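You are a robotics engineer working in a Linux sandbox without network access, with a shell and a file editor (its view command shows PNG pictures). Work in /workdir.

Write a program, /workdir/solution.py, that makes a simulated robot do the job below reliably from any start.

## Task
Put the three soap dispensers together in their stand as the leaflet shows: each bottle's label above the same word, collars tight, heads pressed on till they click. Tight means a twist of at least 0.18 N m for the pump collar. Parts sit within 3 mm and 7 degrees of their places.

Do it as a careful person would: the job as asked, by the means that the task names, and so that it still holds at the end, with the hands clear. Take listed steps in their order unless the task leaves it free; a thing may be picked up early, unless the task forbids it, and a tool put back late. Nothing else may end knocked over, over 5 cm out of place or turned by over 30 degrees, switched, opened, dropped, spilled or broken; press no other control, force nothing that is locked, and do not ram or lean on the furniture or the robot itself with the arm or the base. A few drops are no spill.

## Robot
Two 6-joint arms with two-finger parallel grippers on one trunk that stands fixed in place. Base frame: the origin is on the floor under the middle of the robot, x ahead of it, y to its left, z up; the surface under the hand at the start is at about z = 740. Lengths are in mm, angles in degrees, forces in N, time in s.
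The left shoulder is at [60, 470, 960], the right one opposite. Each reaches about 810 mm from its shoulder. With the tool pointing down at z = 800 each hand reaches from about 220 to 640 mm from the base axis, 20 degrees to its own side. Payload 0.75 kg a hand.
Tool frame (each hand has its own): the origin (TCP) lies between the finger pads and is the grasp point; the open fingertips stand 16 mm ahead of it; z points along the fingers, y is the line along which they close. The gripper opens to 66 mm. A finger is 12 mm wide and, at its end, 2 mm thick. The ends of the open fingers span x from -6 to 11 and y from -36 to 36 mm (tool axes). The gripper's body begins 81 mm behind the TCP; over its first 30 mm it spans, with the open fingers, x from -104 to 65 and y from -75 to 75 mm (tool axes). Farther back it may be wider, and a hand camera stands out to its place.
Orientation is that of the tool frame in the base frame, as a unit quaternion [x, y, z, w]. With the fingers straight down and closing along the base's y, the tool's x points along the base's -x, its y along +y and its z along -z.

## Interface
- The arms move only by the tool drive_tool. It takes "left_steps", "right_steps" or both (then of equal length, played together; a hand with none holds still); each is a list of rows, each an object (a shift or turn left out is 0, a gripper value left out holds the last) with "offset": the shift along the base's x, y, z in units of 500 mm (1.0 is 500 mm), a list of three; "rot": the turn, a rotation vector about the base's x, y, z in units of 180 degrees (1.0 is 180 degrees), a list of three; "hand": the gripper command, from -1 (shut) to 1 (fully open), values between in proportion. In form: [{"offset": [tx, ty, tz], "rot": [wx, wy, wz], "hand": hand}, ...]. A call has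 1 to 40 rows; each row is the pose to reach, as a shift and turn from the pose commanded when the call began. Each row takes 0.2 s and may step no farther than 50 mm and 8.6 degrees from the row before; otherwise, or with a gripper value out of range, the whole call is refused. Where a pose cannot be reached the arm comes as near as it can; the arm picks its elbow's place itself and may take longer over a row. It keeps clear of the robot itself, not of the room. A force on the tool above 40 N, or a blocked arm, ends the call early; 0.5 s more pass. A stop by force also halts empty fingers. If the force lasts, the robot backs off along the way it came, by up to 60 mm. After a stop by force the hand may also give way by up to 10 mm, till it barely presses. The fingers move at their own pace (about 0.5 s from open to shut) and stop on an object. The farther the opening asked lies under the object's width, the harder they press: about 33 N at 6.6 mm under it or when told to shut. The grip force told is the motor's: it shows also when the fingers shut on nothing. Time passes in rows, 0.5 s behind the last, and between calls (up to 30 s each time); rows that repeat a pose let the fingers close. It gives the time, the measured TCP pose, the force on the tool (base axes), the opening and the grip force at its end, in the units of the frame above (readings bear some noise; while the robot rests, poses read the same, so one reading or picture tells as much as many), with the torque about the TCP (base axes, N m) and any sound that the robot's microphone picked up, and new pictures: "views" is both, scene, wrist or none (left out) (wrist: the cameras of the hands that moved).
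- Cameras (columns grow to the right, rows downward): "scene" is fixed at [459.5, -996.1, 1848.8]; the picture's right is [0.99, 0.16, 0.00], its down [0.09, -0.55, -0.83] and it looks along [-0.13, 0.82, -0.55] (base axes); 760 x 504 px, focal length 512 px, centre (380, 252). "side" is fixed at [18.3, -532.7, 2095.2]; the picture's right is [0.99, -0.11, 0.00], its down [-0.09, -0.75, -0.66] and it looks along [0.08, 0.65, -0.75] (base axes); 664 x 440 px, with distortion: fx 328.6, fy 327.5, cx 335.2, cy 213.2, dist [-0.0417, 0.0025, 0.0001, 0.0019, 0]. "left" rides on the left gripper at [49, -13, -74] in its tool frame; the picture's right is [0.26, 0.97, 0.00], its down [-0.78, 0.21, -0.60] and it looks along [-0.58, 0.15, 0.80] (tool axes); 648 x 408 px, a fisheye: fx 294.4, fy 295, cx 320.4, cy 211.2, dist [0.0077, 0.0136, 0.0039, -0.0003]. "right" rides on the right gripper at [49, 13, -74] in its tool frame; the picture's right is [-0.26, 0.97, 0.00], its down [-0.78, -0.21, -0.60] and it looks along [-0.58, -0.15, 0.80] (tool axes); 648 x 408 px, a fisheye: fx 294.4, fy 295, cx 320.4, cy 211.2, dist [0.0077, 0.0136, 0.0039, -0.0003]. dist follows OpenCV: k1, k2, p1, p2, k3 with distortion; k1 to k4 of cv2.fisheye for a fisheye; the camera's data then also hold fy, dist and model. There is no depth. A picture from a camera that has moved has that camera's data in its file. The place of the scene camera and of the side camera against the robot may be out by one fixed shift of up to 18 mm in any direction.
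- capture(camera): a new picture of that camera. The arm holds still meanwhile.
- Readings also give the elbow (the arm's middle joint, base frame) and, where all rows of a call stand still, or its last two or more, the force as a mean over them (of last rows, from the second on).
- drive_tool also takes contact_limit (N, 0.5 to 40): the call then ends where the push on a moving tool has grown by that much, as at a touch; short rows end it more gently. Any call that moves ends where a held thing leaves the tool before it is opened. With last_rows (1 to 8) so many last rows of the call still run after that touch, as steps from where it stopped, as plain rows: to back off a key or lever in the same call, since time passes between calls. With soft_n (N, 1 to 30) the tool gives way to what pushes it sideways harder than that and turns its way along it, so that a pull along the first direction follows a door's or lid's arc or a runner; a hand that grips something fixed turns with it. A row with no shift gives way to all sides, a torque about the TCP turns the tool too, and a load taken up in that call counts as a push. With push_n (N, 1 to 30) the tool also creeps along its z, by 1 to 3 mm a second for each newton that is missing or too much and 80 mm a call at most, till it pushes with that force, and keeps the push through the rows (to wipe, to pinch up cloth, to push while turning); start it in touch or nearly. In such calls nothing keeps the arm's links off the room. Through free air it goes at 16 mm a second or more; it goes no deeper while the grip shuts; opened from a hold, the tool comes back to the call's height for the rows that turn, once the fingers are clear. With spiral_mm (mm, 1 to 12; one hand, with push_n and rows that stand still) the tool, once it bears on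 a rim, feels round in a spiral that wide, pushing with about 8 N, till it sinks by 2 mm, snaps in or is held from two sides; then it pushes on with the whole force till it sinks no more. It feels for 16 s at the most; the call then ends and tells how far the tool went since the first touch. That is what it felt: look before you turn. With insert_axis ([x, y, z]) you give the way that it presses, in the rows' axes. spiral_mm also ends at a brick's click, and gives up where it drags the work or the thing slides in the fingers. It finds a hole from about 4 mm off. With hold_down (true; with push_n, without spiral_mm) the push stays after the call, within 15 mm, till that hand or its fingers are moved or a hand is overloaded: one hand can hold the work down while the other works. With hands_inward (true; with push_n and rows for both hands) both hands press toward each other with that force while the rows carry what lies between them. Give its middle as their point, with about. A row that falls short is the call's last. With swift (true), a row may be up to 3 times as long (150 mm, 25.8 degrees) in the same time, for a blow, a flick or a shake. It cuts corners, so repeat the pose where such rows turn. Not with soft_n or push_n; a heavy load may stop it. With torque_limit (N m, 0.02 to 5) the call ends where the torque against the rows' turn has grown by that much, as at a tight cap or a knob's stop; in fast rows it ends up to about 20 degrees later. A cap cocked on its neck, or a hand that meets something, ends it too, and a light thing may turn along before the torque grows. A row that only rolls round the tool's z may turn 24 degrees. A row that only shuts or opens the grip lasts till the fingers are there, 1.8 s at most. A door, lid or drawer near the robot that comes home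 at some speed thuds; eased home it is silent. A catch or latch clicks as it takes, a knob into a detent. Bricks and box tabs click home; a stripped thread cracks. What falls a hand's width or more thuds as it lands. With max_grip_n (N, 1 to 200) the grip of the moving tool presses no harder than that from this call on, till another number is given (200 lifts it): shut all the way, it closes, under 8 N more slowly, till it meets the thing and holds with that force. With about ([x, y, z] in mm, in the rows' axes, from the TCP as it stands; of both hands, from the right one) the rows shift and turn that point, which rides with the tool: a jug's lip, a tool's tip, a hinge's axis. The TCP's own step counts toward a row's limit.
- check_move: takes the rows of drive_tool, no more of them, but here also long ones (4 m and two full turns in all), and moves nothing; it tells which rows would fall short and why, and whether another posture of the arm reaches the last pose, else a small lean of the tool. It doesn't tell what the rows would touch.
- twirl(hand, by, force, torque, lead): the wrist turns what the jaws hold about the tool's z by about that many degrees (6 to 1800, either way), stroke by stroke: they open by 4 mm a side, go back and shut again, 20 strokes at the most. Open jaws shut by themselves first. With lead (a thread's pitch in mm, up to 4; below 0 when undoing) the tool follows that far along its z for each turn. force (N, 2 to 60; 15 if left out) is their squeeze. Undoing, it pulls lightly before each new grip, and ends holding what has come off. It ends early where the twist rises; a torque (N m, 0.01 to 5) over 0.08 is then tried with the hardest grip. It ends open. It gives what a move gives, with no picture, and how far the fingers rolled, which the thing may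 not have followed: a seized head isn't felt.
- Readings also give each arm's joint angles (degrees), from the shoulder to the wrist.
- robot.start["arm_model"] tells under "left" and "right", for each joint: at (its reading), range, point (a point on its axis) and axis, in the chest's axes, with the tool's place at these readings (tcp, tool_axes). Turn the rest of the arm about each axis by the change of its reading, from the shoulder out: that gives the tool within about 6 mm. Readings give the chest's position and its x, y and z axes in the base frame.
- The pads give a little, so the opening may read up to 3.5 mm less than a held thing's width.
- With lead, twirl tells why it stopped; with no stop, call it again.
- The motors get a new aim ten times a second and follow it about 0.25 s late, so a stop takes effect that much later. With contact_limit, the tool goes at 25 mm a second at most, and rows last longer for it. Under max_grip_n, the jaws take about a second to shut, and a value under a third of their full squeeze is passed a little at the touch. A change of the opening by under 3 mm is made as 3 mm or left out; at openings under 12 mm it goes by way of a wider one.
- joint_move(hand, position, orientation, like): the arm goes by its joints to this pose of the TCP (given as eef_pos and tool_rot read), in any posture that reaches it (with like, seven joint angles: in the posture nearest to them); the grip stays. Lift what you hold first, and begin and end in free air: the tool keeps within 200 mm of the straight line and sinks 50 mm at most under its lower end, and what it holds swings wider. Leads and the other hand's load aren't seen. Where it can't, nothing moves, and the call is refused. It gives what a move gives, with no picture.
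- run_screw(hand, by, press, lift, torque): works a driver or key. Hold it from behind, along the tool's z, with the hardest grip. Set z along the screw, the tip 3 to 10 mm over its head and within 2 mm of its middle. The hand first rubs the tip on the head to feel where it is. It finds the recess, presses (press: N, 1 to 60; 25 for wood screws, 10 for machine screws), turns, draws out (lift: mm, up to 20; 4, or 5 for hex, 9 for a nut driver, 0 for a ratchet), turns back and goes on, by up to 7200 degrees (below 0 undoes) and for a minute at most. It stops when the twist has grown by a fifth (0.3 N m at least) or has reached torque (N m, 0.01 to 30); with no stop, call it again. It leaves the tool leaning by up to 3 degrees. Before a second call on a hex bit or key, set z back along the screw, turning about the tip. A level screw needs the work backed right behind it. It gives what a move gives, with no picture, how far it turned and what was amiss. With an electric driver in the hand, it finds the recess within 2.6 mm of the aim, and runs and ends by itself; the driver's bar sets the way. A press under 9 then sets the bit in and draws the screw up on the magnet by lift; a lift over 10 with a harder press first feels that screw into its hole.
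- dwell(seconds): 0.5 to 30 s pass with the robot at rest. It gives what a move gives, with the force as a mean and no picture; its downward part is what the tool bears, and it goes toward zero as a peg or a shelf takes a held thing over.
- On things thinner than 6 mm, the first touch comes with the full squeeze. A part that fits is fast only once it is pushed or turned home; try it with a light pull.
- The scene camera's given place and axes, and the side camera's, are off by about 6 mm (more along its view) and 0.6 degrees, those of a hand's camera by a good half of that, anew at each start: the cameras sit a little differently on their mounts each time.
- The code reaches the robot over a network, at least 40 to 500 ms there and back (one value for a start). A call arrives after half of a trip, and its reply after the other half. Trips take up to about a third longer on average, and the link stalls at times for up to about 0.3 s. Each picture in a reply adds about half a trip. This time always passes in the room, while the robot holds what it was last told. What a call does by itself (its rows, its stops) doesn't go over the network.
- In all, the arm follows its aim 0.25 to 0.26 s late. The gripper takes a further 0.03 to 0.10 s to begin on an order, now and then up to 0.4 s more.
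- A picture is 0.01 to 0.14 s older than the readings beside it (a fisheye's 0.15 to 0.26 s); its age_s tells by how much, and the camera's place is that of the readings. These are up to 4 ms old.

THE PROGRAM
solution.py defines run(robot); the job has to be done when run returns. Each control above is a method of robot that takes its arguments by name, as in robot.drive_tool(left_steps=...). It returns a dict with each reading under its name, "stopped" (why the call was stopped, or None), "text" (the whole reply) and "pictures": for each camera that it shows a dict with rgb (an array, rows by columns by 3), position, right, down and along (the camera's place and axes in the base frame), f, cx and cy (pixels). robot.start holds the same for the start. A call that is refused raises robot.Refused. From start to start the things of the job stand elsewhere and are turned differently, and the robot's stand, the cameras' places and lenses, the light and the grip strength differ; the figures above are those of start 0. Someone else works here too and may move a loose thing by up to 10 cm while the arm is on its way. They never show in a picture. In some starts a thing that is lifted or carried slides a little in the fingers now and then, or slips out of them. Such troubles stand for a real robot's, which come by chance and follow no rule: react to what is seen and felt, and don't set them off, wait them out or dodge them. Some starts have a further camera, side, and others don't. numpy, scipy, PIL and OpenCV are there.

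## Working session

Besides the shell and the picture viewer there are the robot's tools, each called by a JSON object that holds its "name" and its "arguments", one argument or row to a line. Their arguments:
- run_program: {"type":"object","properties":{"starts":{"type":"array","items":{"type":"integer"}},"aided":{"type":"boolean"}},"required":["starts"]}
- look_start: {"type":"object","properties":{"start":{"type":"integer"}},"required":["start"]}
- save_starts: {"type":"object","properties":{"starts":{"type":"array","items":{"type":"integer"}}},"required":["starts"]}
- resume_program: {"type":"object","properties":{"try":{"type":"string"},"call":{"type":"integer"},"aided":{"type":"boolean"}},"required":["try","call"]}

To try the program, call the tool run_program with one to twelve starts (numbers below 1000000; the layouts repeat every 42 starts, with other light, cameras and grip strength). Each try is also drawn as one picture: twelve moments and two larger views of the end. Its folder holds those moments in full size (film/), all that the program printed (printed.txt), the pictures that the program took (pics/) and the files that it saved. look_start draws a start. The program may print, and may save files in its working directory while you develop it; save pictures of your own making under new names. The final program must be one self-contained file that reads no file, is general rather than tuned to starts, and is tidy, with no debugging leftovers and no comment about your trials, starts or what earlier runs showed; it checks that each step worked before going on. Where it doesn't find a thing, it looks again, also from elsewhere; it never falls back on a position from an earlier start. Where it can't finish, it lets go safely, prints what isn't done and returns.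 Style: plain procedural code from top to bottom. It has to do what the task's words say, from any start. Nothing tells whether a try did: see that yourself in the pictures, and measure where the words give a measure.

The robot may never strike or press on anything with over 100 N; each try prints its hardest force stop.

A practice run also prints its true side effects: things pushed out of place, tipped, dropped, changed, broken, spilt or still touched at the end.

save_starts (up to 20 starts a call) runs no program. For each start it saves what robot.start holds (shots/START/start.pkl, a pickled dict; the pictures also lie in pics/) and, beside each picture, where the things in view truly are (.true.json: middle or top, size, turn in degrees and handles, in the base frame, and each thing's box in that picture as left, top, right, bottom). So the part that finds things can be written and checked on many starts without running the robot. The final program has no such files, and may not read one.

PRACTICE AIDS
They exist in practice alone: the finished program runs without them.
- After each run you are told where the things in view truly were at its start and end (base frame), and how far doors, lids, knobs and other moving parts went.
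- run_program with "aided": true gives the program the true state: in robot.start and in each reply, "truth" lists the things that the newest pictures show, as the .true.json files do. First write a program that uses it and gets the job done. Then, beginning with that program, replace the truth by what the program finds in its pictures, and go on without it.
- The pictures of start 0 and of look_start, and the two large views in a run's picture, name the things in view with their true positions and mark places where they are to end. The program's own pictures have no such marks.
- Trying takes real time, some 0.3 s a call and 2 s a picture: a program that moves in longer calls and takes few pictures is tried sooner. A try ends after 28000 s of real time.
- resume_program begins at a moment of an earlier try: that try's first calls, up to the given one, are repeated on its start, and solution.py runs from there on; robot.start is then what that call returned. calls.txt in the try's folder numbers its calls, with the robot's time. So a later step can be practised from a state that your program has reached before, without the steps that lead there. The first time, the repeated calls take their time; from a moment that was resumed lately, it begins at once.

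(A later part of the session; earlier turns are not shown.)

```bash
cd /workdir; ls; ls runs | tail -30; wc -l src/*.py; cat src/i_handle.py
```

```text
__pycache__
exp
pics
runs
shots
solution.py
src
src_old1
src_old2
src_old3
src_old4
src_old5
src_old6
src_old7
start0
tools
view
020_start1116
020_start1120
020_start1123
020_start1124
020_start1127
020_start1128
021_start1136
021_start1137
021_start1145
021_start1150
021_start1151
021_start1152
021_start1158
021_start1162
021_start1163
021_start1165
021_start1171
021_start1172
022_start1183
022_start1184
022_start1186
022_start1189
022_start1192
022_start1195
022_start1197
022_start1199
022_start1204
022_start1207
022_start1208
022_start1216
   108 src/a_kin.py
   209 src/b_motion.py
   173 src/c_camera.py
   183 src/d_shapes.py
   158 src/e_room.py
   228 src/f_plan.py
   312 src/g_find.py
   193 src/h_search.py
   418 src/i_handle.py
   132 src/j_stand.py
    65 src/k_run.py
  2179 total


# ---------------------------------------------------------------- picking up and putting down

def keep_hold(thing, p, R):
    thing['hold'] = {'p': R.T @ (thing['p'] - p), 'R': R.T @ thing['R']}


def follow_tool(thing, p, R):
    thing['p'], thing['R'] = p + R @ thing['hold']['p'], R @ thing['hold']['R']


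def is_gripping(hand, width):
    return width - 5 < opening(hand) < width + 2.5


def back_off(hand, height=38):
    """Straight up with the fingers as they are; then they open wide for a picture."""
    goal, R = place_of(hand) + height * UP, pose(hand)[1]
    if line_path(hand, goal, R, TIP, 15):
        unhindered(slide(hand, goal, R, speed=15, gap=66, late=True, views='wrist'))
    else:
        rise(hand, gap=66, late=True, views='wrist')


def grip_place(thing, R):
    p = on_thing(thing, thing['contact'])
    return p + raised(thing, p, R) * UP


def pick(thing, plan):
    thing.update(plan['pinch'])
    hand, kind, point, askew = plan['hand'], thing['kind'], contact_on_tool(thing), is_askew(thing)
    R, tilted = thing['R'] @ plan['grip'], is_tilted(thing)
    travel(hand, joints_for(hand, grip_place(thing, R) + 45 * approach(thing, R), R, point), gap=66, views='wrist')
    spread = [2, 2, .7, 2.5 * tilted, 2.5 * tilted, 2 * (kind in GRIP_YAWS)]
    seen = fit(thing, [S['view'][hand]], spread, standing_things([thing]))
    if seen['score'] < FAINT[kind]:
        S['empty'].append(middle_of(thing))
        S['misses'] += 1
        lose(thing, 'is no longer where it was')
    S['misses'] = 0
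    thing.update(seen, source={'p': seen['p'], 'R': seen['R']}, askew=askew, spare=None, returns=0)
    R = R if askew and kind != 'bottle' else thing['R'] @ plan['grip']
    p = grip_place(thing, R)
    unhindered(slide(hand, p + (2 if kind == 'seal' else 1) * UP, R, point, 15, gap=thing['gap']))
    settle(hand, p, R, point, 1.5, 1 if kind == 'seal' else 2)
    hold_still(hand, 0, max_grip_n=min(GRIPS[kind][3], 15 if askew and kind != 'bottle' else 200))
    if not (is_gripping(hand, thing['width']) or askew and 5 < opening(hand) < thing['gap'] - 3):
        S['empty'] += [middle_of(thing)] if opening(hand) < 3 else []
        hold_still(hand, max(opening(hand), thing['gap']))
        back_off(hand)
        lose(thing, 'did not come between the fingers')
    keep_hold(thing, *pose(hand))
    thing['hold']['p'][1] -= on_thing(thing['hold'], thing['contact'])[1]
    S['held'][hand] = thing
    if kind == 'pump' and not tilted:
        unhindered(slide(hand, place_of(hand, point) + 85 * UP, pose(hand)[1], point, 20))


def look_at_load(hand):
    """Measure in the newest picture how the held thing sits between the fingers."""
    thing, view = S['held'][hand], S['view'][hand]
    kind, axes = thing['kind'], view['tool'][1]
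    follow_tool(thing, *view['tool'])
    held = dict(thing, pivot=thing['contact'])
    seen = fit(held, [view], [1.5, .5, .7, .5, .5 if kind == 'seal' else 1.5, 1], axes=axes)
    if seen['score'] < PLAIN[kind] + .04 or thing['askew']:
        for spread in ([3, .7, 2.5, 1.5, 6, 1.5], [4, .7, 3, 3, 14, 3]):
            slipped = fit(held, [view], spread, axes=axes)
            seen = slipped if slipped['score'] > seen['score'] + .05 else seen
    if seen['count'] > 15:
        if seen['score'] < FAINT[kind] - .04:
            raise Trouble('the %s does not show between the fingers as it should' % kind)
        thing.update(p=seen['p'], R=seen['R'])
        keep_hold(thing, *view['tool'])


def carry_to(hand, p, R, level=0., speed=10, within=0.):
    """Bring the held thing to a pose; its point at that level counts. Returns how much too high it stays."""
    hold = S['held'][hand]['hold']
    point, p, R = on_thing(hold, level * UP), p + level * R[:, 2], R @ hold['R'].T
    unhindered(slide(hand, p, R, point, speed))
    if within and place_of(hand, point)[2] - p[2] < 5:
        settle(hand, p, R, point, within, 1.8, 4)
    return place_of(hand, point)[2] - p[2]


def let_go(hand):
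    thing = S['held'][hand]
    hold_still(hand, max(thing['width'], opening(hand)) + (9 if thing['kind'] == 'bottle' or thing['askew'] else 4.5))
    S['held'][hand] = None
    back_off(hand)


def set_down(hand, p, R, height=45):
    """Put the held thing on the ground, or back into the rack, and see how it has come to rest."""
    thing = S['held'][hand]
    kind, hold = thing['kind'], thing['hold']
    over = joints_for(hand, p + height * UP, R @ hold['R'].T, hold['p'], -6)
    travel(hand, over, views='wrist')
    if height > 45:
        carry_to(hand, p + 78 * UP, R, -73, within=2)
    elif not thing['returns']:
        look_at_load(hand)
        R = forward(hand, over + S['offset'][hand])[1] @ thing['hold']['R'] if tilt_of(R) > 3 else R
        R = R if joints_for(hand, p, R @ thing['hold']['R'].T, thing['hold']['p']) is not None else thing['R']
        p = at_rest(thing, p + R @ thing['middle'], R)['p']
    carry_to(hand, p + 2 * UP, R, speed=8)
    let_go(hand)
    resting = dict(thing, p=p, R=R)
    if height == 45 and tilt_of(R) < 40:
        resting = at_rest(thing, middle_of(resting), rot(unit(np.cross(R[:, 2], UP)) * tilt_of(R)) @ R)
    far = 2.5 + thing['radius'] * np.radians(tilt_of(R)) / 2
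    thing.update(fit(resting, [S['view'][hand]], [far, far, .7, 0, 0, 3 * (kind in GRIP_YAWS)], standing_things([thing])))
    if thing['score'] < (PLAIN if thing['askew'] else FAINT)[kind] or is_tilted(thing):
        forget(thing)
        S['lost'].append(middle_of(thing))
    square_up(thing)


def relay(thing, plan):
    pick(thing, plan)
    thing['spare'] = plan
    set_down(plan['hand'], plan['p'], plan['R'])


def put_back(hand):
    """After trouble: find out whether the hand still holds its thing, and if so put it where it can stay."""
    thing = S['held'][hand]
    hold_still(hand)
    follow_tool(thing, *pose(hand))
    if opening(hand) < 6 or thing['returns'] > 3:
        let_go(hand)
        lose(thing, 'has left the hand')
    place = thing['spare'] or thing['source']
    thing['returns'] += 1
    set_down(hand, place['p'], place['R'], 88 if thing['kind'] == 'pump' and not is_tilted(place) else 45)


def move_rack(goals):
    """Carry the pumps' rack to the handiest of some places. Pumps that ride along are looked for anew."""
    rack = of_kind('rack')[0]
    riders = [pump for pump in of_kind('pump') if distance(rack['shape'], in_thing(rack, pump['p'])) < 8]

    def places(held, grip):
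        return [(norm(p - rack['p']) / 10, p + held['contact'], rack['R'] @ grip) for p in goals]
    plan = plan_transfer(rack, planned_grips, places, standing_things([rack]), standing_things([rack, *riders]), 45)
    if plan['cost'] == np.inf:
        raise Trouble('the rack cannot be moved')
    for pump in riders:
        forget(pump)
    S['lost'] += [plan['p']] if riders else []
    relay(rack, plan)


def set_rack_aside(part):
    rack = of_kind('rack')[0]
    S['rack_home'] = rack['p'] if S['rack_home'] is None else S['rack_home']
    lane = np.linspace(part['p'], part['p'] - [150, 0, 0], 6)
    taken = np.vstack([on_thing(thing, thing['skin']) for thing in S['things'] if thing['kind'] not in ('rack', 'pump')])

    def is_free(ghost):
        gaps = [distance(ghost['shape'], in_thing(ghost, points) * [1, 1, 0]).min() for points in (taken, lane)]
        return gaps[0] > 15 and gaps[1] > 85 and inside_board(on_thing(ghost, ghost['skin'])).min() > -10
    shifts = box_points((-280, 0), (-450, 450), (0, 0), step=28)[::2]
    move_rack([rack['p'] + shift for shift in shifts if is_free(dict(rack, p=rack['p'] + shift))])


def return_rack():
    if S['rack_home'] is not None:
        if not of_kind('rack'):
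            look_again()
        if any(norm(rack['p'] - S['rack_home']) > 20 for rack in of_kind('rack')):
            move_rack([S['rack_home']])


# ---------------------------------------------------------------- fitting the parts

STEPS = ('bottle', 'seal', 'pump', 'collar', 'spring', 'head')
# A part's seat over the origin of the one before it, how high over its seat it is measured, and the room it needs.
SEATS = {'bottle': (12, 38, 70), 'seal': (100.6, 21, 42), 'pump': (9, 88, 95), 'collar': (-11.6, 58, 70),
         'spring': (18, 40, 50), 'head': (33.5, 25, 45)}
# The way down: heights over the seat, the level on the part that has to be in line there, and within how many mm.
STAGES = {'bottle': [(26, 0, .9), (2, 0, 0)], 'seal': [(9.5, 0, .7), (3.2, 0, 0)],
          'pump': [(78, -73, 2.5), (29, -25, .8), (2, -25, 0)], 'collar': [(32, 15, 1.5), (21.5, 15, .6), (7, 15, 0)],
          'spring': [(28, 0, 1.2), (18, 0, .8), (3, 0, 0)], 'head': [(13, 0, .7), (5, 0, 0)]}


def seat_in(pocket):
    """Where the next part of a dispenser goes."""
    stack = S['stacks'][pocket]
    below = stack[3] if len(stack) == 5 else stack[-1] if stack else None
    foot = on_thing(of_kind('stand')[0], [0, (pocket - 1) * PITCH, 0]) if below is None else below['p']
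    return foot + SEATS[STEPS[len(stack)]][0] * UP


def plan_fitting(thing, pocket, others):
    stand, seat = of_kind('stand')[0], seat_in(pocket)
    spins = [0] if thing['kind'] in GRIP_YAWS else SPINS

    def places(held, grip):
        return [(0, seat + held['contact'], stand['R'] @ rot_z(spin) @ grip) for spin in spins if tilt_of(-grip) < 60]
    return plan_transfer(thing, planned_grips, places, others, apart_from(seat, others), SEATS[thing['kind']][2], 260)


def viewing_posture(hand, seat, R):
    """Over the seat, and so far aside that the camera sees it past the held part."""
    thing = S['held'][hand]
    hold, tool = thing['hold'], R @ thing['hold']['R'].T
    over = seat + SEATS[thing['kind']][1] * UP
    eye, sight = over + tool @ (S['mount'][hand][0] - hold['p']), tool @ rot_y(-10) @ UP
    target = seat + (10 if thing['kind'] in ('collar', 'seal') else 0) * UP
    back = unit(tool[:, 0] * [1, 1, 0])
    aside = (target - eye - sight * (target - eye)[2] / sight[2]) @ back
    aside = -26 if thing['kind'] == 'bottle' else np.clip(aside, -45, 45)
    for share in (1, .6, .3):
        q = joints_for(hand, over + share * aside * back, tool, hold['p'])
        if q is not None and clearance(hand, q, opening(hand), standing_things())[1] > 6:
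            return q
    return joints_for(hand, over, tool, hold['p'], -6)


def look_at_seat(hand, pocket):
    """Measure in the newest picture where the part is that takes the held one."""
    stack = S['stacks'][pocket]
    below = stack[min(len(stack), 4) - 1] if stack else of_kind('stand')[0]
    covers = [thing for thing in S['things'] if thing is not below]
    spin = .4 * (below['kind'] in ('stand', 'bottle'))
    seen = fit(below, [S['view'][hand]], [1.8, 1.8, 1.2, 0, 0, spin], covers)
    if seen['count'] > 20:
        if seen['score'] < FAINT[below['kind']]:
            S['doubt'].append(pocket)
            raise Trouble('the %s does not show where it was' % below['kind'])
        below.update(seen)


def press_home(hand, snaps):
    hold = S['held'][hand]['hold']
    for force in (12, 16, 22, 28):
        if S['snaps'] == snaps:
            bear_down(hand, force, on_thing(hold, 16 * UP), 1)


def lower_onto(hand, seat, R):
    """Down the stages; where the part catches, up again and a little aside. Returns whether it went all the way."""
    stages = STAGES[S['held'][hand]['kind']]
    for aside in ((0, 0), (1.2, 0), (-1.2, 0), (0, 1.2), (0, -1.2)):
        goal = seat + R @ [*aside, 0]
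        if all(carry_to(hand, goal + height * UP, R, level, 10 if within else 6, within) < 5.5
               for height, level, within in stages):
            return True
        carry_to(hand, goal + stages[0][0] * UP, R)
        hold_still(hand, views='wrist')
        look_at_load(hand)
    return False


def inspect(part, stack, views):
    """Whether a part sits on its seat. Its pose is updated either way; one that doesn't show at all is lost."""
    kind, covers = part['kind'], [thing for thing in S['things'] if thing is not part]
    spin, depth = 2 * (kind in GRIP_YAWS), 1 if kind == 'spring' else 2.5
    for last in (False, True):
        views = views + (look_round(middle_of(part) + 8 * UP, 2, 10 + 50 * (kind == 'bottle')) if last or not views else [])
        level = fit(part, views, [1.8, 1.8, depth, 0, 0, spin], covers)
        free = max((fit(part, views, [size, size, 2 * size, 4 * size, 4 * size, spin], covers) for size in (1.5, 3)),
                   key=lambda pose: pose['score'])
        astray = tilt_of(free['R']) > 6 or norm(free['p'] - part['p']) > 5
        if level['score'] > max(FAINT[kind], free['score'] - .05 if astray else 0) and level['p'][2] < part['p'][2] + 4:
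            if last or level['score'] > PLAIN[kind]:
                part.update(level)
                return True
    stack.pop()
    part.update(max(level, free, key=lambda pose: pose['score']))
    if square_up(part)['score'] < FAINT[kind]:
        lose(part, 'is not on its seat')
    return False


def fit_part(thing, pocket, plan):
    hand, kind, stack = plan['hand'], thing['kind'], S['stacks'][pocket]
    pick(thing, plan)
    travel(hand, viewing_posture(hand, seat_in(pocket), plan['R']), views='wrist')
    look_at_load(hand)
    look_at_seat(hand, pocket)
    seat, snaps = seat_in(pocket), S['snaps']
    R = rot_z(heading(plan['R'][:, 0])) if kind not in GRIP_YAWS else of_kind('stand')[0]['R']
    carry_to(hand, seat + SEATS[kind][1] * UP, R, speed=12)
    if not lower_onto(hand, seat, R):
        raise Trouble('the %s does not go onto its seat' % kind)
    if kind == 'head':
        press_home(hand, snaps)
    thing.update(p=seat + {'collar': 6, 'head': .5}.get(kind, 0) * UP, R=R, turned=0, tight=False)
    stack.append(thing)
    let_go(hand)
    if not inspect(thing, stack, [S['view'][hand]]):
        raise Trouble('the %s sits askew' % kind)
    if kind == 'head' and S['snaps'] == snaps:
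        stack.pop()
        raise Trouble('the head did not click')


def install(kind):
    """Fit one more part of a kind, the hardest first; or move it to where that is easier."""
    parts = loose_parts(kind)
    pockets = [k for k, stack in enumerate(S['stacks']) if len(stack) == STEPS.index(kind)]
    shares = [list(enumerate(order)) for order in itertools.permutations(pockets, len(parts))]
    if kind == 'bottle':
        shares = [[(k, of_kind('stand')[0]['colours'].index(bottle['colour'])) for k, bottle in enumerate(parts)]]
        for bottle in parts:
            if not is_tilted(bottle):
                look_for_label(bottle)
    plans = {}
    for k, pocket in set(itertools.chain(*shares)):
        ready = (kind == 'pump' or not is_tilted(parts[k])) and (kind != 'bottle' or label_known(parts[k]))
        plans[k, pocket] = plan_fitting(parts[k], pocket, standing_things([parts[k]])) if ready else {'cost': np.inf}
    share = min(shares, key=lambda pairs: sum(min(plans[pair]['cost'], 130) for pair in pairs))
    for k, pocket in sorted(share, key=lambda pair: -plans[pair]['cost']):
        part, plan = parts[k], plans[k, pocket]
        if plan['cost'] > 85 and (kind != 'pump' or plan['cost'] == np.inf):
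            detour = plan_relay(part, lambda moved, others: plan_fitting(moved, pocket, others))
            if detour['cost'] < 2 * plan['cost'] - 40:
                return relay(part, detour)
        if plan['cost'] < np.inf:
            return fit_part(part, pocket, plan)
    for part in parts if kind not in ('bottle', 'pump') else ():
        plan = plan_retrieval(part)
        if plan['cost'] < np.inf:
            return relay(part, plan)
    rack = of_kind('rack')[0]
    shut_in = [part for part in parts if 0 < distance(rack['shape'], in_thing(rack, middle_of(part))) < 110]
    if not shut_in or kind == 'pump':
        lose(parts[S['troubles'] % len(parts)], 'is out of reach')
    set_rack_aside(shut_in[0])


def loose_parts(kind):
    return [thing for thing in of_kind(kind) if not any(is_among(thing, stack) for stack in S['stacks'])]


# ---------------------------------------------------------------- tightening a collar

# A collar is run down with a light grip by this many degrees, and then drawn tight to this twist (N m).
RUN_DOWN, TIGHT = 690, .26
THREAD = 3 / 360


def twist_felt(hand):
    return -np.dot(S['reply'][hand + '_wrist_torque'], pose(hand)[1][:, 2])


def turn_collar(hand, collar, angle, step, **options):
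    before = S['q'][hand][5]
    reply = roll(hand, angle, step, **options)
    collar['turned'] += SIDE[hand] * (S['q'][hand][5] - before)
    return reply['stopped']


def draw_tight(hand, collar):
    """Turn slowly till the twist rises, and then bit by bit till it is enough."""
    turn_collar(hand, collar, 6, 1.6)
    free = min(twist_felt(hand), .1)
    if not turn_collar(hand, collar, 70, 2, torque_limit=.2):
        return False
    for _ in range(6):
        turn_collar(hand, collar, 2, 1.1)
        if twist_felt(hand) - max(free, 0) > TIGHT:
            return True
    return False


def tighten(stack):
    bottle, collar = stack[0], stack[3]
    hand, covers = nearer_hand(collar['p']), [thing for thing in S['things'] if thing is not collar]

    def rim():
        return np.r_[collar['p'][:2], bottle['p'][2] + 106.5 - min(6, THREAD * collar['turned'])]

    def upright():
        return tool_frame(heading(-pose(hand)[1][:, 0]))
    centre = np.array([0, 0, 16.])
    over = joints_for(hand, rim() + 38 * UP, tool_frame(heading(rim() - shoulder(hand))), centre, -5)
    travel(hand, None if over is None else np.r_[over[:5], 0], gap=66, views='wrist')
    seen = fit(collar, [S['view'][hand]], [2, 2, 1.5, 0, 0, 0], covers)
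    if seen['score'] < FAINT['collar']:
        S['doubt'].append([other is stack for other in S['stacks']].index(True))
        raise Trouble('the collar does not show where it was')
    collar.update(seen)
    unhindered(slide(hand, rim(), upright(), centre, 12, gap=54))
    for _ in range(12):
        light = min(232, RUN_DOWN - collar['turned'])
        firm = light < 25
        roll(hand, -SIDE[hand] * S['q'][hand][5] - (25 if firm else light / 2))
        settle(hand, rim(), upright(), centre + [2.5 * firm, 0, 0], 1, 2.5, 3)
        hold_still(hand, 0, max_grip_n=200 if firm else 15)
        gripping = is_gripping(hand, GRIPS['collar'][0])
        if gripping and firm:
            collar['tight'] = draw_tight(hand, collar)
        elif gripping and turn_collar(hand, collar, light, 22, torque_limit=.15):
            collar['turned'] = max(collar['turned'], RUN_DOWN - 232)
        hold_still(hand, 54, firm=0)
        if collar['tight'] or not gripping:
            break
    roll(hand, -SIDE[hand] * S['q'][hand][5])
    for _ in range(3):
        back_off(hand)
        seen = fit(dict(collar, p=rim() - 2.5 * UP), [S['view'][hand]], [3, 3, 1.5, 0, 0, 0], covers)
        if norm((seen['p'] - collar['p'])[:2]) < 4.5 or seen['score'] < FAINT['collar']:
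            break
        # The bottle has jammed aslant in its pocket.
        unhindered(slide(hand, seen['p'] + 2.5 * UP, upright(), centre, 12, gap=54))
        hold_still(hand, 0, max_grip_n=8)
        slide(hand, rim(), upright(), centre, 3)
        hold_still(hand, 54, firm=0)
    if seen['score'] > FAINT['collar']:
        collar.update(seen)
    if not collar['tight']:
        raise Trouble('the collar has not come tight')
```

```bash
cd /workdir; cat src/j_stand.py src/k_run.py src/b_motion.py; for s in runs/022_*; do echo == $s; grep -n "##" $s/dev.txt | cut -c1-200; done
```

```text
# ---------------------------------------------------------------- sliding the stand to where both arms reach it

STAND_CONTACT = np.array([3., 0., 9.])


def stand_in_reach(stand):
    pockets = on_thing(stand, [[0, k * PITCH, 0] for k in (-1, 0, 1)])
    left, right = (norm((pockets - shoulder(hand))[:, :2]) for hand in HANDS)
    return right.max() < 622 and np.minimum(left, right).max() < 552


def stand_ways(stand):
    """Rows of poses for the stand: back onto the board, round by its near end if crosswise, else to the board's front."""
    board, shares = S['board'], np.linspace(0, 1, 9)
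    overhang = in_thing(board, on_thing(stand, stand['skin']))[:, 0].max() - 175
    if overhang > 6:
        # Its feet would hook behind the board's edge, so that end is raised on the way.
        return [[dict(stand, p=stand['p'] + [-np.clip(2 * s - .6, 0, 1) * (overhang + 30), 0, 8 * (0 < s < 1)]) for s in shares]]
    turn = (heading(board['R'][:, 0]) - heading(stand['R'][:, 0]) + 90) % 180 - 90
    if abs(turn) > 35:
        far, angles = stand['R'][:, 1] * np.sign(stand['R'][0, 1]), (turn, turn - 180 * np.sign(turn))
        pivots = [stand['p'] + 56 * far + 66 * np.sign(angle) * np.cross(far, UP) for angle in angles]
        return [[dict(stand, R=rot_z(s * angle) @ stand['R'], p=pivot + rot_z(s * angle) @ (stand['p'] - pivot))
                 for s in shares] for angle, pivot in zip(angles, pivots)]
    goal = np.array([0, -48, stand['p'][2]])
    goal[0] = max(300, (46 - 175 - in_thing(board, goal)[0]) / board['R'][0, 0])
    return [[dict(stand, R=rot_z(min(1, 1.5 * s) * turn) @ stand['R'],
                  p=stand['p'] + (goal - stand['p']) * np.clip([s + lag * np.sin(np.pi * s), s - lag * np.sin(np.pi * s), 0], 0, 1))
             for s in shares] for lag in (0, .15, .3, -.15)]


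def in_the_way(way):
    """The loose things that the stand would touch or, where it ends, crowd."""
    def is_near(thing):
        gaps = [distance(ghost['shape'], in_thing(ghost, on_thing(thing, thing['skin'])) * [1, 1, 0]).min() for ghost in way]
        moving = [gap for gap, ghost in zip(gaps, way) if gap < gaps[0] - 3]
        return min(moving + [99]) < (40 if thing['kind'] == 'bottle' else 18) or gaps[-1] < 40 * stand_in_reach(way[-1])
    return [thing for thing in S['things'] if thing['kind'] not in ('stand', 'rack', 'pump') and is_near(thing)]


def way_cost(way):
    rack = of_kind('rack')[0]
    gaps = [distance(rack['shape'], in_thing(rack, on_thing(ghost, ghost['skin'] * [1, 1, .1]))).min() for ghost in way]
    overhang = [-inside_board(on_thing(ghost, ghost['skin'])).min() for ghost in way]
    return len(in_the_way(way)) + max(0, min(gaps[0], 20) - min(gaps)) + max(0, max(overhang) - max(overhang[0], 5)) / 8


def is_raised(ghost, stand):
    return bool(ghost['p'][2] > stand['p'][2] + 4)


def plan_pull(way):
    """The hand and the grip, on a wall between the pockets or for a turn on the near end, that go farthest."""
    stand, best = way[0], {'cost': 0}
    far = np.sign(stand['R'][0, 1])
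    walls = [(45 * far, 38.3, 52)] + [(-45 * far, 38.3, 52)] * (not is_raised(way[1], stand))
    if norm(way[-1]['R'] - stand['R']).max() > .6:
        walls = [(-125.5 * far, 19, 34)]
    others = [thing for thing in S['things'] if thing['kind'] != 'stand']
    for hand, (at, width, gap), yaw, tilt in itertools.product(HANDS, walls, (0, 180), TILTS):
        grip, contact, costs = tool_frame(yaw, tilt), np.array([0, at, 25]), []
        for ghost in way:
            cost = pose_cost(hand, on_thing(ghost, contact), ghost['R'] @ grip, STAND_CONTACT, gap, others, 45 * UP)
            if cost == np.inf:
                break
            costs.append(cost + abs(tilt))
            if max(costs) - 60 * (len(costs) - 1) < best['cost']:
                best = {'cost': max(costs) - 60 * (len(costs) - 1), 'hand': hand, 'grip': grip, 'contact': contact,
                        'width': width, 'gap': gap, 'count': len(costs)}
    if 'hand' not in best:
        raise Trouble('no arm can pull the stand')
    return best


def haul(hand, p, R, force):
    """Go straight to a pose with the joints led by as much as they give under a force."""
    path = line_path(hand, p, R, STAND_CONTACT, 14)
    if not path:
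        raise Trouble('the %s arm has no straight way there' % hand)
    aims = []
    for q in [S['q'][hand], *path]:
        sag, friction = sag_and_friction(hand, q)
        torque = force @ np.degrees(jacobian(hand, q, forward(hand, q)[0])[:3]) / 1000
        aims.append(q + sag + friction * np.sign(path[-1] - S['q'][hand]) + GIVE * torque)
    aims = [aim + (S['aim'][hand] - aims[0]) * max(0, 1 - row / 3) for row, aim in enumerate(aims)]
    return play({hand: aims[1:] + aims[-1:]}, [None] * len(aims))


def pull(way):
    stand, plan = of_kind('stand')[0], plan_pull(way)
    hand, grip, contact = plan['hand'], plan['grip'], plan['contact']
    others = standing_things([stand])
    travel(hand, joints_for(hand, on_thing(stand, contact) + 45 * UP, stand['R'] @ grip, STAND_CONTACT), gap=66, views='wrist')
    seen = fit(stand, [S['view'][hand]], [2, 2, 1, 0, 0, .7], others)
    if seen['score'] < FAINT['stand']:
        lose(stand, 'is no longer where it was')
    stand.update(seen)
    unhindered(slide(hand, on_thing(stand, contact), stand['R'] @ grip, STAND_CONTACT, 15, gap=plan['gap']))
    settle(hand, on_thing(stand, contact), stand['R'] @ grip, STAND_CONTACT, 1.5, 2.5, 3)
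    hold_still(hand, 0, max_grip_n=200)
    gripping, lag = is_gripping(hand, plan['width']), np.zeros(3)
    keep_hold(stand, *pose(hand))
    for ghost in way[1:plan['count']] if gripping else ():
        p = on_thing(ghost, contact)
        ahead = (p - place_of(hand, STAND_CONTACT)) * [1, 1, 0]
        force = 11 * ahead / max(norm(ahead), 8) + 7 * UP * is_raised(ghost, way[-1]) + np.clip(lag, -6, 6)
        stopped = haul(hand, p, ghost['R'] @ grip, force)['stopped']
        miss = p - place_of(hand, STAND_CONTACT)
        lag += .4 * miss
        if stopped or norm(miss) > 32:
            break
    hold_still(hand, plan['gap'], firm=0)
    follow_tool(stand, *pose(hand))
    stand.update(R=rot_z(heading(stand['R'][:, 0])), p=np.r_[stand['p'][:2], seen['p'][2]])
    back_off(hand, 50)
    views = [S['view'][hand]] + look_round(middle_of(stand), 1, 150)
    stand.update(fit(stand, views, [4, 4, 1, 0, 0, 2.5], others))
    if stand['score'] < FAINT['stand']:
        lose(stand, 'is not where the hand left it')


def bring_stand():
    """Clear the way by one thing, or if it is clear pull the stand along it."""
    way = min(stand_ways(of_kind('stand')[0]), key=way_cost)
    for thing in sorted(in_the_way(way), key=lambda thing: thing['kind'] != 'bottle'):
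        plan = plan_relay(thing, ghosts=way) if thing.get('cleared', 0) < 3 else {'cost': np.inf}
        if plan['cost'] < np.inf:
            thing['cleared'] = thing.get('cleared', 0) + 1
            return relay(thing, plan)
    pull(way)


# ---------------------------------------------------------------- the job

MOST_TROUBLES = 24


def check_stack(pocket):
    """Look closely at a dispenser's top part, or at its empty pocket."""
    stack, stand = S['stacks'][pocket], of_kind('stand')[0]
    if stack:
        inspect(stack[-1], stack, [])
        return
    views = look_round(middle_of(stand), 2, 150)
    stand.update(fit(stand, views, [4, 4, 1, 0, 0, 2.5], standing_things([stand])))
    if stand['score'] < FAINT['stand']:
        lose(stand, 'is no longer where it was')


def next_move():
    """Do the one thing that the job needs next."""
    kind = STEPS[min(len(stack) for stack in S['stacks'])]
    holding = [hand for hand in HANDS if S['held'][hand] is not None]
    slack = [stack for stack in S['stacks'] if len(stack) > 3 and not stack[3]['tight']]
    ready = of_kind('stand') and of_kind('rack') and len(of_kind('bottle')) == 3 and loose_parts(kind)
    if holding:
        put_back(holding[0])
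    elif S['lost'] or not ready or S['surveys'] < 2 and not all_known() and not S['stacks'][0]:
        look_again()
    elif S['doubt']:
        check_stack(S['doubt'].pop())
    elif not any(S['stacks']) and not stand_in_reach(of_kind('stand')[0]):
        bring_stand()
    elif slack:
        tighten(slack[0])
    else:
        install(kind)


def run(robot):
    first_views = prepare(robot)
    for _ in range(130):
        if all(len(stack) == len(STEPS) for stack in S['stacks']) or S['troubles'] > MOST_TROUBLES or S['surveys'] > 6:
            break
        try:
            if first_views:
                views, first_views = first_views, None
                search(views)
            next_move()
        except Trouble as trouble:
            print('Trying again, as %s.' % trouble)
            S['troubles'] += 1
            S['failed'] += [(hand, place_of(hand), pose(hand)[1]) for hand in HANDS]
    for hand in HANDS * 2:
        try:
            if S['held'][hand] is not None:
                put_back(hand)
            if S['held'][OTHER[hand]] is None:
                return_rack()
            park(hand)
        except Trouble as trouble:
            print('While clearing the hands, %s.' % trouble)
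    for pocket, stack in enumerate(S['stacks'], 1):
        undone = list(STEPS[len(stack):]) + ['tightening'] * (len(stack) > 3 and not stack[3]['tight'])
        print('Dispenser %d: %s' % (pocket, 'not done: ' + ', '.join(undone) if undone else 'done'))


# ---------------------------------------------------------------- moving the arms

# Degrees that each joint gives under one N m.
GIVE = np.array([.18, .18, .16, .55, .55, .55])
TIP = np.array([3., 0., 16.])


def take(reply):
    """Keep a reply's readings and hand pictures."""
    S['reply'] = reply
    S['snaps'] += 'snap' in reply.get('text', '').partition('heard')[2]
    for hand in HANDS:
        R = Rotation.from_quat(reply[hand + '_tool_rot']).as_matrix()
        q = inverse(hand, np.array(reply[hand + '_eef_pos']), R)
        if q is not None:
            S['q'][hand] = q
        if hand in reply.get('pictures', {}):
            keep_view(hand, reply['pictures'][hand])
    return reply


def pose(hand):
    return forward(hand, S['q'][hand] + S['offset'][hand])


def place_of(hand, point=TIP):
    p, R = pose(hand)
    return p + R @ point


def opening(hand):
    return S['reply'][hand + '_opening']


def joints_for(hand, p, R, point=TIP, margin=0.):
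    """Joint readings that bring a point of the tool to p, or None where the arm can't."""
    q = inverse(hand, p - R @ point, R)
    if q is None:
        return None
    q = q - S['offset'][hand]
    return q if np.all((q > JOINT_LOW + margin) & (q < JOINT_HIGH - margin)) else None


def sag_and_friction(hand, q):
    """How far each joint's command has to lead it to bear the arm's weight, and how much more to move it."""
    arm, tool = (np.degrees(jacobian(hand, q, point)[2]) / 500 for point in links(hand, q)[1:3])
    sag = arm * [0, 1.15, .69, 0, 0, 0] + (tool - arm) * [0, 0, .22, 1.36, .53, 0]
    return sag, np.array([.12, max(.3, .95 * abs(arm[1]) - .1), .38, .1, .14, .15])


def guess_aim(hand):
    """Where the command lies isn't told. At first, and after a move that was cut short, it is taken from the readings."""
    S['aim'][hand] = S['q'][hand] + sag_and_friction(hand, S['q'][hand])[0]
    S['trims'][hand] = 0


def trim_aim(hand, goal):
    """What the tool missed a goal by in free air tells how its command differs from the one reckoned."""
    (p, R), (goal_p, goal_R), (aim_p, aim_R) = (forward(hand, q) for q in (S['q'][hand], goal, S['aim'][hand]))
    S['trims'][hand] = count = min(S['trims'][hand] + 1, 8)
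    aim = inverse(hand, aim_p + (p - goal_p) / count, aim_R @ rot(rotvec(goal_R.T @ R) / count))
    S['aim'][hand] = S['aim'][hand] if aim is None else aim


def play(aims, gaps, **options):
    """Send commanded postures as rows, with an opening for each row (None holds it)."""
    for hand, postures in aims.items():
        p0, R0 = forward(hand, S['aim'][hand])
        options[hand + '_steps'] = rows = []
        for q, gap in zip(postures, gaps):
            p, R = forward(hand, q)
            rows.append({'offset': ((p - p0) / 500).tolist(), 'rot': (rotvec(R @ R0.T) / 180).tolist()})
            if gap is not None:
                rows[-1]['hand'] = float(np.clip(gap / 33 - 1, -1, 1))
    try:
        reply = take(S['robot'].drive_tool(**options))
    except S['robot'].Refused as why:
        for hand in aims:
            guess_aim(hand)
        raise Trouble('a move was refused: %s' % why)
    reply['whole'] = not reply['stopped'] and 'out of reach' not in reply['text']
    for hand, postures in aims.items():
        S['aim'][hand] = postures[-1]
        if not reply['whole']:
            guess_aim(hand)
    return reply


def unhindered(reply):
    if reply['stopped']:
        raise Trouble('a move ended early: %s' % reply['stopped'])


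def drive(paths, gap=None, late=False, **options):
    """Play joint paths, leading each joint by its sag and friction. Late: the fingers move only at the end."""
    count = max(len(path) for path in paths.values())
    aims = {}
    for hand, path in paths.items():
        last, aims[hand] = S['q'][hand], []
        sag = sag_and_friction(hand, last)[0]
        strain = S['aim'][hand] - last - sag
        for q in list(path) + [path[-1]] * (count - len(path)):
            sag, friction = sag_and_friction(hand, q)
            step = q - last
            most = np.minimum(12 * abs(step), 1.2) * (abs(step) > 1e-3)
            strain = strain + np.clip(friction * np.sign(step) - strain, -most, most)
            aims[hand].append(q + sag + strain)
            last = q
    return play(aims, [None if late else gap] * (count - 1) + [gap], **options)


def paced(hand, joints_at, speed):
    """Rows along a way (share 0 to 1) that start and end gently and keep within a row's limits."""
    for count in range(1, 39):
        share = np.arange(count + 1) / count
        share = share - .75 * np.sin(2 * np.pi * share) / (2 * np.pi)
        path = [joints_at(s) for s in share]
        if any(q is None for q in path):
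            return None
        frames = [forward(hand, q) for q in path]
        if all(norm(a[0] - b[0]) < speed and norm(rotvec(a[1] @ b[1].T)) < 6.5 for a, b in zip(frames, frames[1:])):
            return path[1:]
    return []


def swing_path(hand, goal, speed):
    """By the joints, but with the fingertips never under the lower end."""
    start = S['q'][hand]
    heights = [forward(hand, q)[0][2] for q in (start, goal)]

    def joints_at(share):
        q = start + share * (goal - start)
        p, R = forward(hand, q)
        level = inverse(hand, p + UP * max(0, np.interp(share, [0, 1], heights) - p[2]), R)
        return q if level is None else level
    return paced(hand, joints_at, speed)


def swing(goals, speed=34, **options):
    paths = {hand: swing_path(hand, q, speed) for hand, q in goals.items()}
    if not all(paths.values()):
        swing({hand: (S['q'][hand] + q) / 2 for hand, q in goals.items()}, speed)
        return swing(goals, speed, **options)
    return drive({hand: path + path[-1:] for hand, path in paths.items()}, **options)


def line_path(hand, p, R, point, speed):
    p0, R0 = place_of(hand, point), pose(hand)[1]
    turn = rotvec(R @ R0.T)
    return paced(hand, lambda s: joints_for(hand, p0 + s * (p - p0), rot(s * turn) @ R0, point, -6), speed)


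def slide(hand, p, R, point=TIP, speed=25, **options):
    """A point of the tool goes straight to p."""
    path = line_path(hand, p, R, point, speed)
    if not path:
        raise Trouble('the %s arm has no straight way there' % hand)
    return drive({hand: path + path[-1:]}, **options)


def settle(hand, p, R, point=TIP, across=.7, along=1.5, tries=5):
    """Small corrections. The shoulder sticks and jumps, so the other joints make them where they can."""
    for _ in range(tries):
        here, now = place_of(hand, point), pose(hand)[1]
        miss, turn = p - here, rotvec(R @ now.T)
        if norm(miss[:2]) < across and abs(miss[2]) < along and norm(turn) < 1.8:
            return True
        weight = np.array([2 / across, 2 / across, 2 / along, 1, 1, 1])
        J = jacobian(hand, S['q'][hand] + S['offset'][hand], here) * weight[:, None]
        wanted, best = np.r_[miss, turn] * weight, None
        for held, cost in (([], 4.), ([1], 1.), ([1, 2], 0.)):
            free = J.copy()
            free[:, held] = 0
            step = np.linalg.solve(free.T @ free + .05 * np.eye(6), free.T @ wanted)
            cost += norm(free @ step - wanted) ** 2
            if best is None or cost < best[0]:
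                best = cost, step
        drive({hand: [S['q'][hand] + np.clip(best[1], -1.5, 1.5)] * 2})
    return norm((p - place_of(hand, point))[:2]) < across


def hold_still(hand, gap=None, firm=1., **options):
    """Take the strain out of the arm, but for a share of what friction holds; then open or shut the fingers."""
    sag, friction = sag_and_friction(hand, S['q'][hand])
    start, rest = S['aim'][hand], S['q'][hand] + sag
    eased = rest + np.clip(start - rest, -firm * friction, firm * friction)
    strain = abs(eased - start).max()
    postures = [*np.linspace(start, eased, 2 + int(strain / 2))[1:]] + [eased] * (1 + (strain > .3))
    return play({hand: postures}, [None] * (len(postures) - 1) + [gap], **options)


def bear_down(hand, force, point, depth=0., **options):
    """Press a point of the tool straight down: each joint is led by as much as it gives under that force."""
    here, R = place_of(hand, point), pose(hand)[1]
    q = joints_for(hand, here - depth * UP, R, point, -20)
    torque = -force * np.degrees(jacobian(hand, q + S['offset'][hand], here)[2]) / 1000
    sag, friction = sag_and_friction(hand, q)
    goal = q + sag + GIVE * torque + friction * np.clip(torque, -1, 1)
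    postures = np.linspace(S['aim'][hand], goal, 2 + int(force / 6))[1:]
    return play({hand: [*postures, goal]}, [None] * (len(postures) + 1), **options)


def roll(hand, angle, step=22, **options):
    """Turn the last joint alone, clockwise as the tool looks."""
    start, count = S['aim'][hand], int(abs(angle) / step) + 1
    postures = np.linspace(start, start + [0, 0, 0, 0, 0, SIDE[hand] * angle], count + 1)[1:]
    return play({hand: postures}, [None] * count, **options)
== runs/022_start1183
338:377 1025s ## Trying again, as the head is no longer where it was.
357:397 1080s ## Dispenser 1: done
358:397 1080s ## Dispenser 2: done
359:397 1080s ## Dispenser 3: done
== runs/022_start1184
47:33 146s ## Trying again, as the stand is no longer where it was.
403:472 1143s ## Dispenser 1: done
404:472 1143s ## Dispenser 2: done
405:472 1143s ## Dispenser 3: done
== runs/022_start1186
38:36 139s ## Trying again, as the stand is not where the hand left it.
69:74 257s ## Trying again, as the stand is no longer where it was.
394:453 1131s ## Dispenser 1: done
395:453 1131s ## Dispenser 2: done
396:453 1131s ## Dispenser 3: done
== runs/022_start1189
61:55 213s ## Trying again, as the head is no longer where it was.
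406:419 1075s ## Dispenser 1: done
407:419 1075s ## Dispenser 2: done
408:419 1075s ## Dispenser 3: done
== runs/022_start1192
195:188 571s ## Trying again, as the collar is no longer where it was.
456:457 1316s ## Dispenser 1: done
457:457 1316s ## Dispenser 2: done
458:457 1316s ## Dispenser 3: done
== runs/022_start1195
111:116 406s ## Trying again, as the bottle does not go onto its seat.
392:443 1211s ## Dispenser 1: done
393:443 1211s ## Dispenser 2: done
394:443 1211s ## Dispenser 3: done
== runs/022_start1197
219:233 636s ## Trying again, as the collar is no longer where it was.
399:475 1151s ## Dispenser 1: done
400:475 1151s ## Dispenser 2: done
401:475 1151s ## Dispenser 3: done
== runs/022_start1199
271:319 893s ## Trying again, as the spring is no longer where it was.
363:422 1148s ## Dispenser 1: done
364:422 1148s ## Dispenser 2: done
365:422 1148s ## Dispenser 3: done
== runs/022_start1204
408:468 1237s ## Dispenser 1: done
409:468 1237s ## Dispenser 2: done
410:468 1237s ## Dispenser 3: done
== runs/022_start1207
129:132 358s ## Trying again, as the stand is not where the hand left it.
142:151 420s ## Trying again, as the seal did not come between the fingers.
478:579 1360s ## Dispenser 1: done
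479:579 1360s ## Dispenser 2: done
480:579 1360s ## Dispenser 3: done
== runs/022_start1208
294:340 950s ## Trying again, as the spring is no longer where it was.
423:450 1284s ## Dispenser 1: done
424:450 1284s ## Dispenser 2: done
425:450 1284s ## Dispenser 3: done
== runs/022_start1216
375:395 1137s ## Trying again, as the head is no longer where it was.
424:439 1245s ## Dispenser 1: done
425:439 1245s ## Dispenser 2: done
426:439 1245s ## Dispenser 3: done
```

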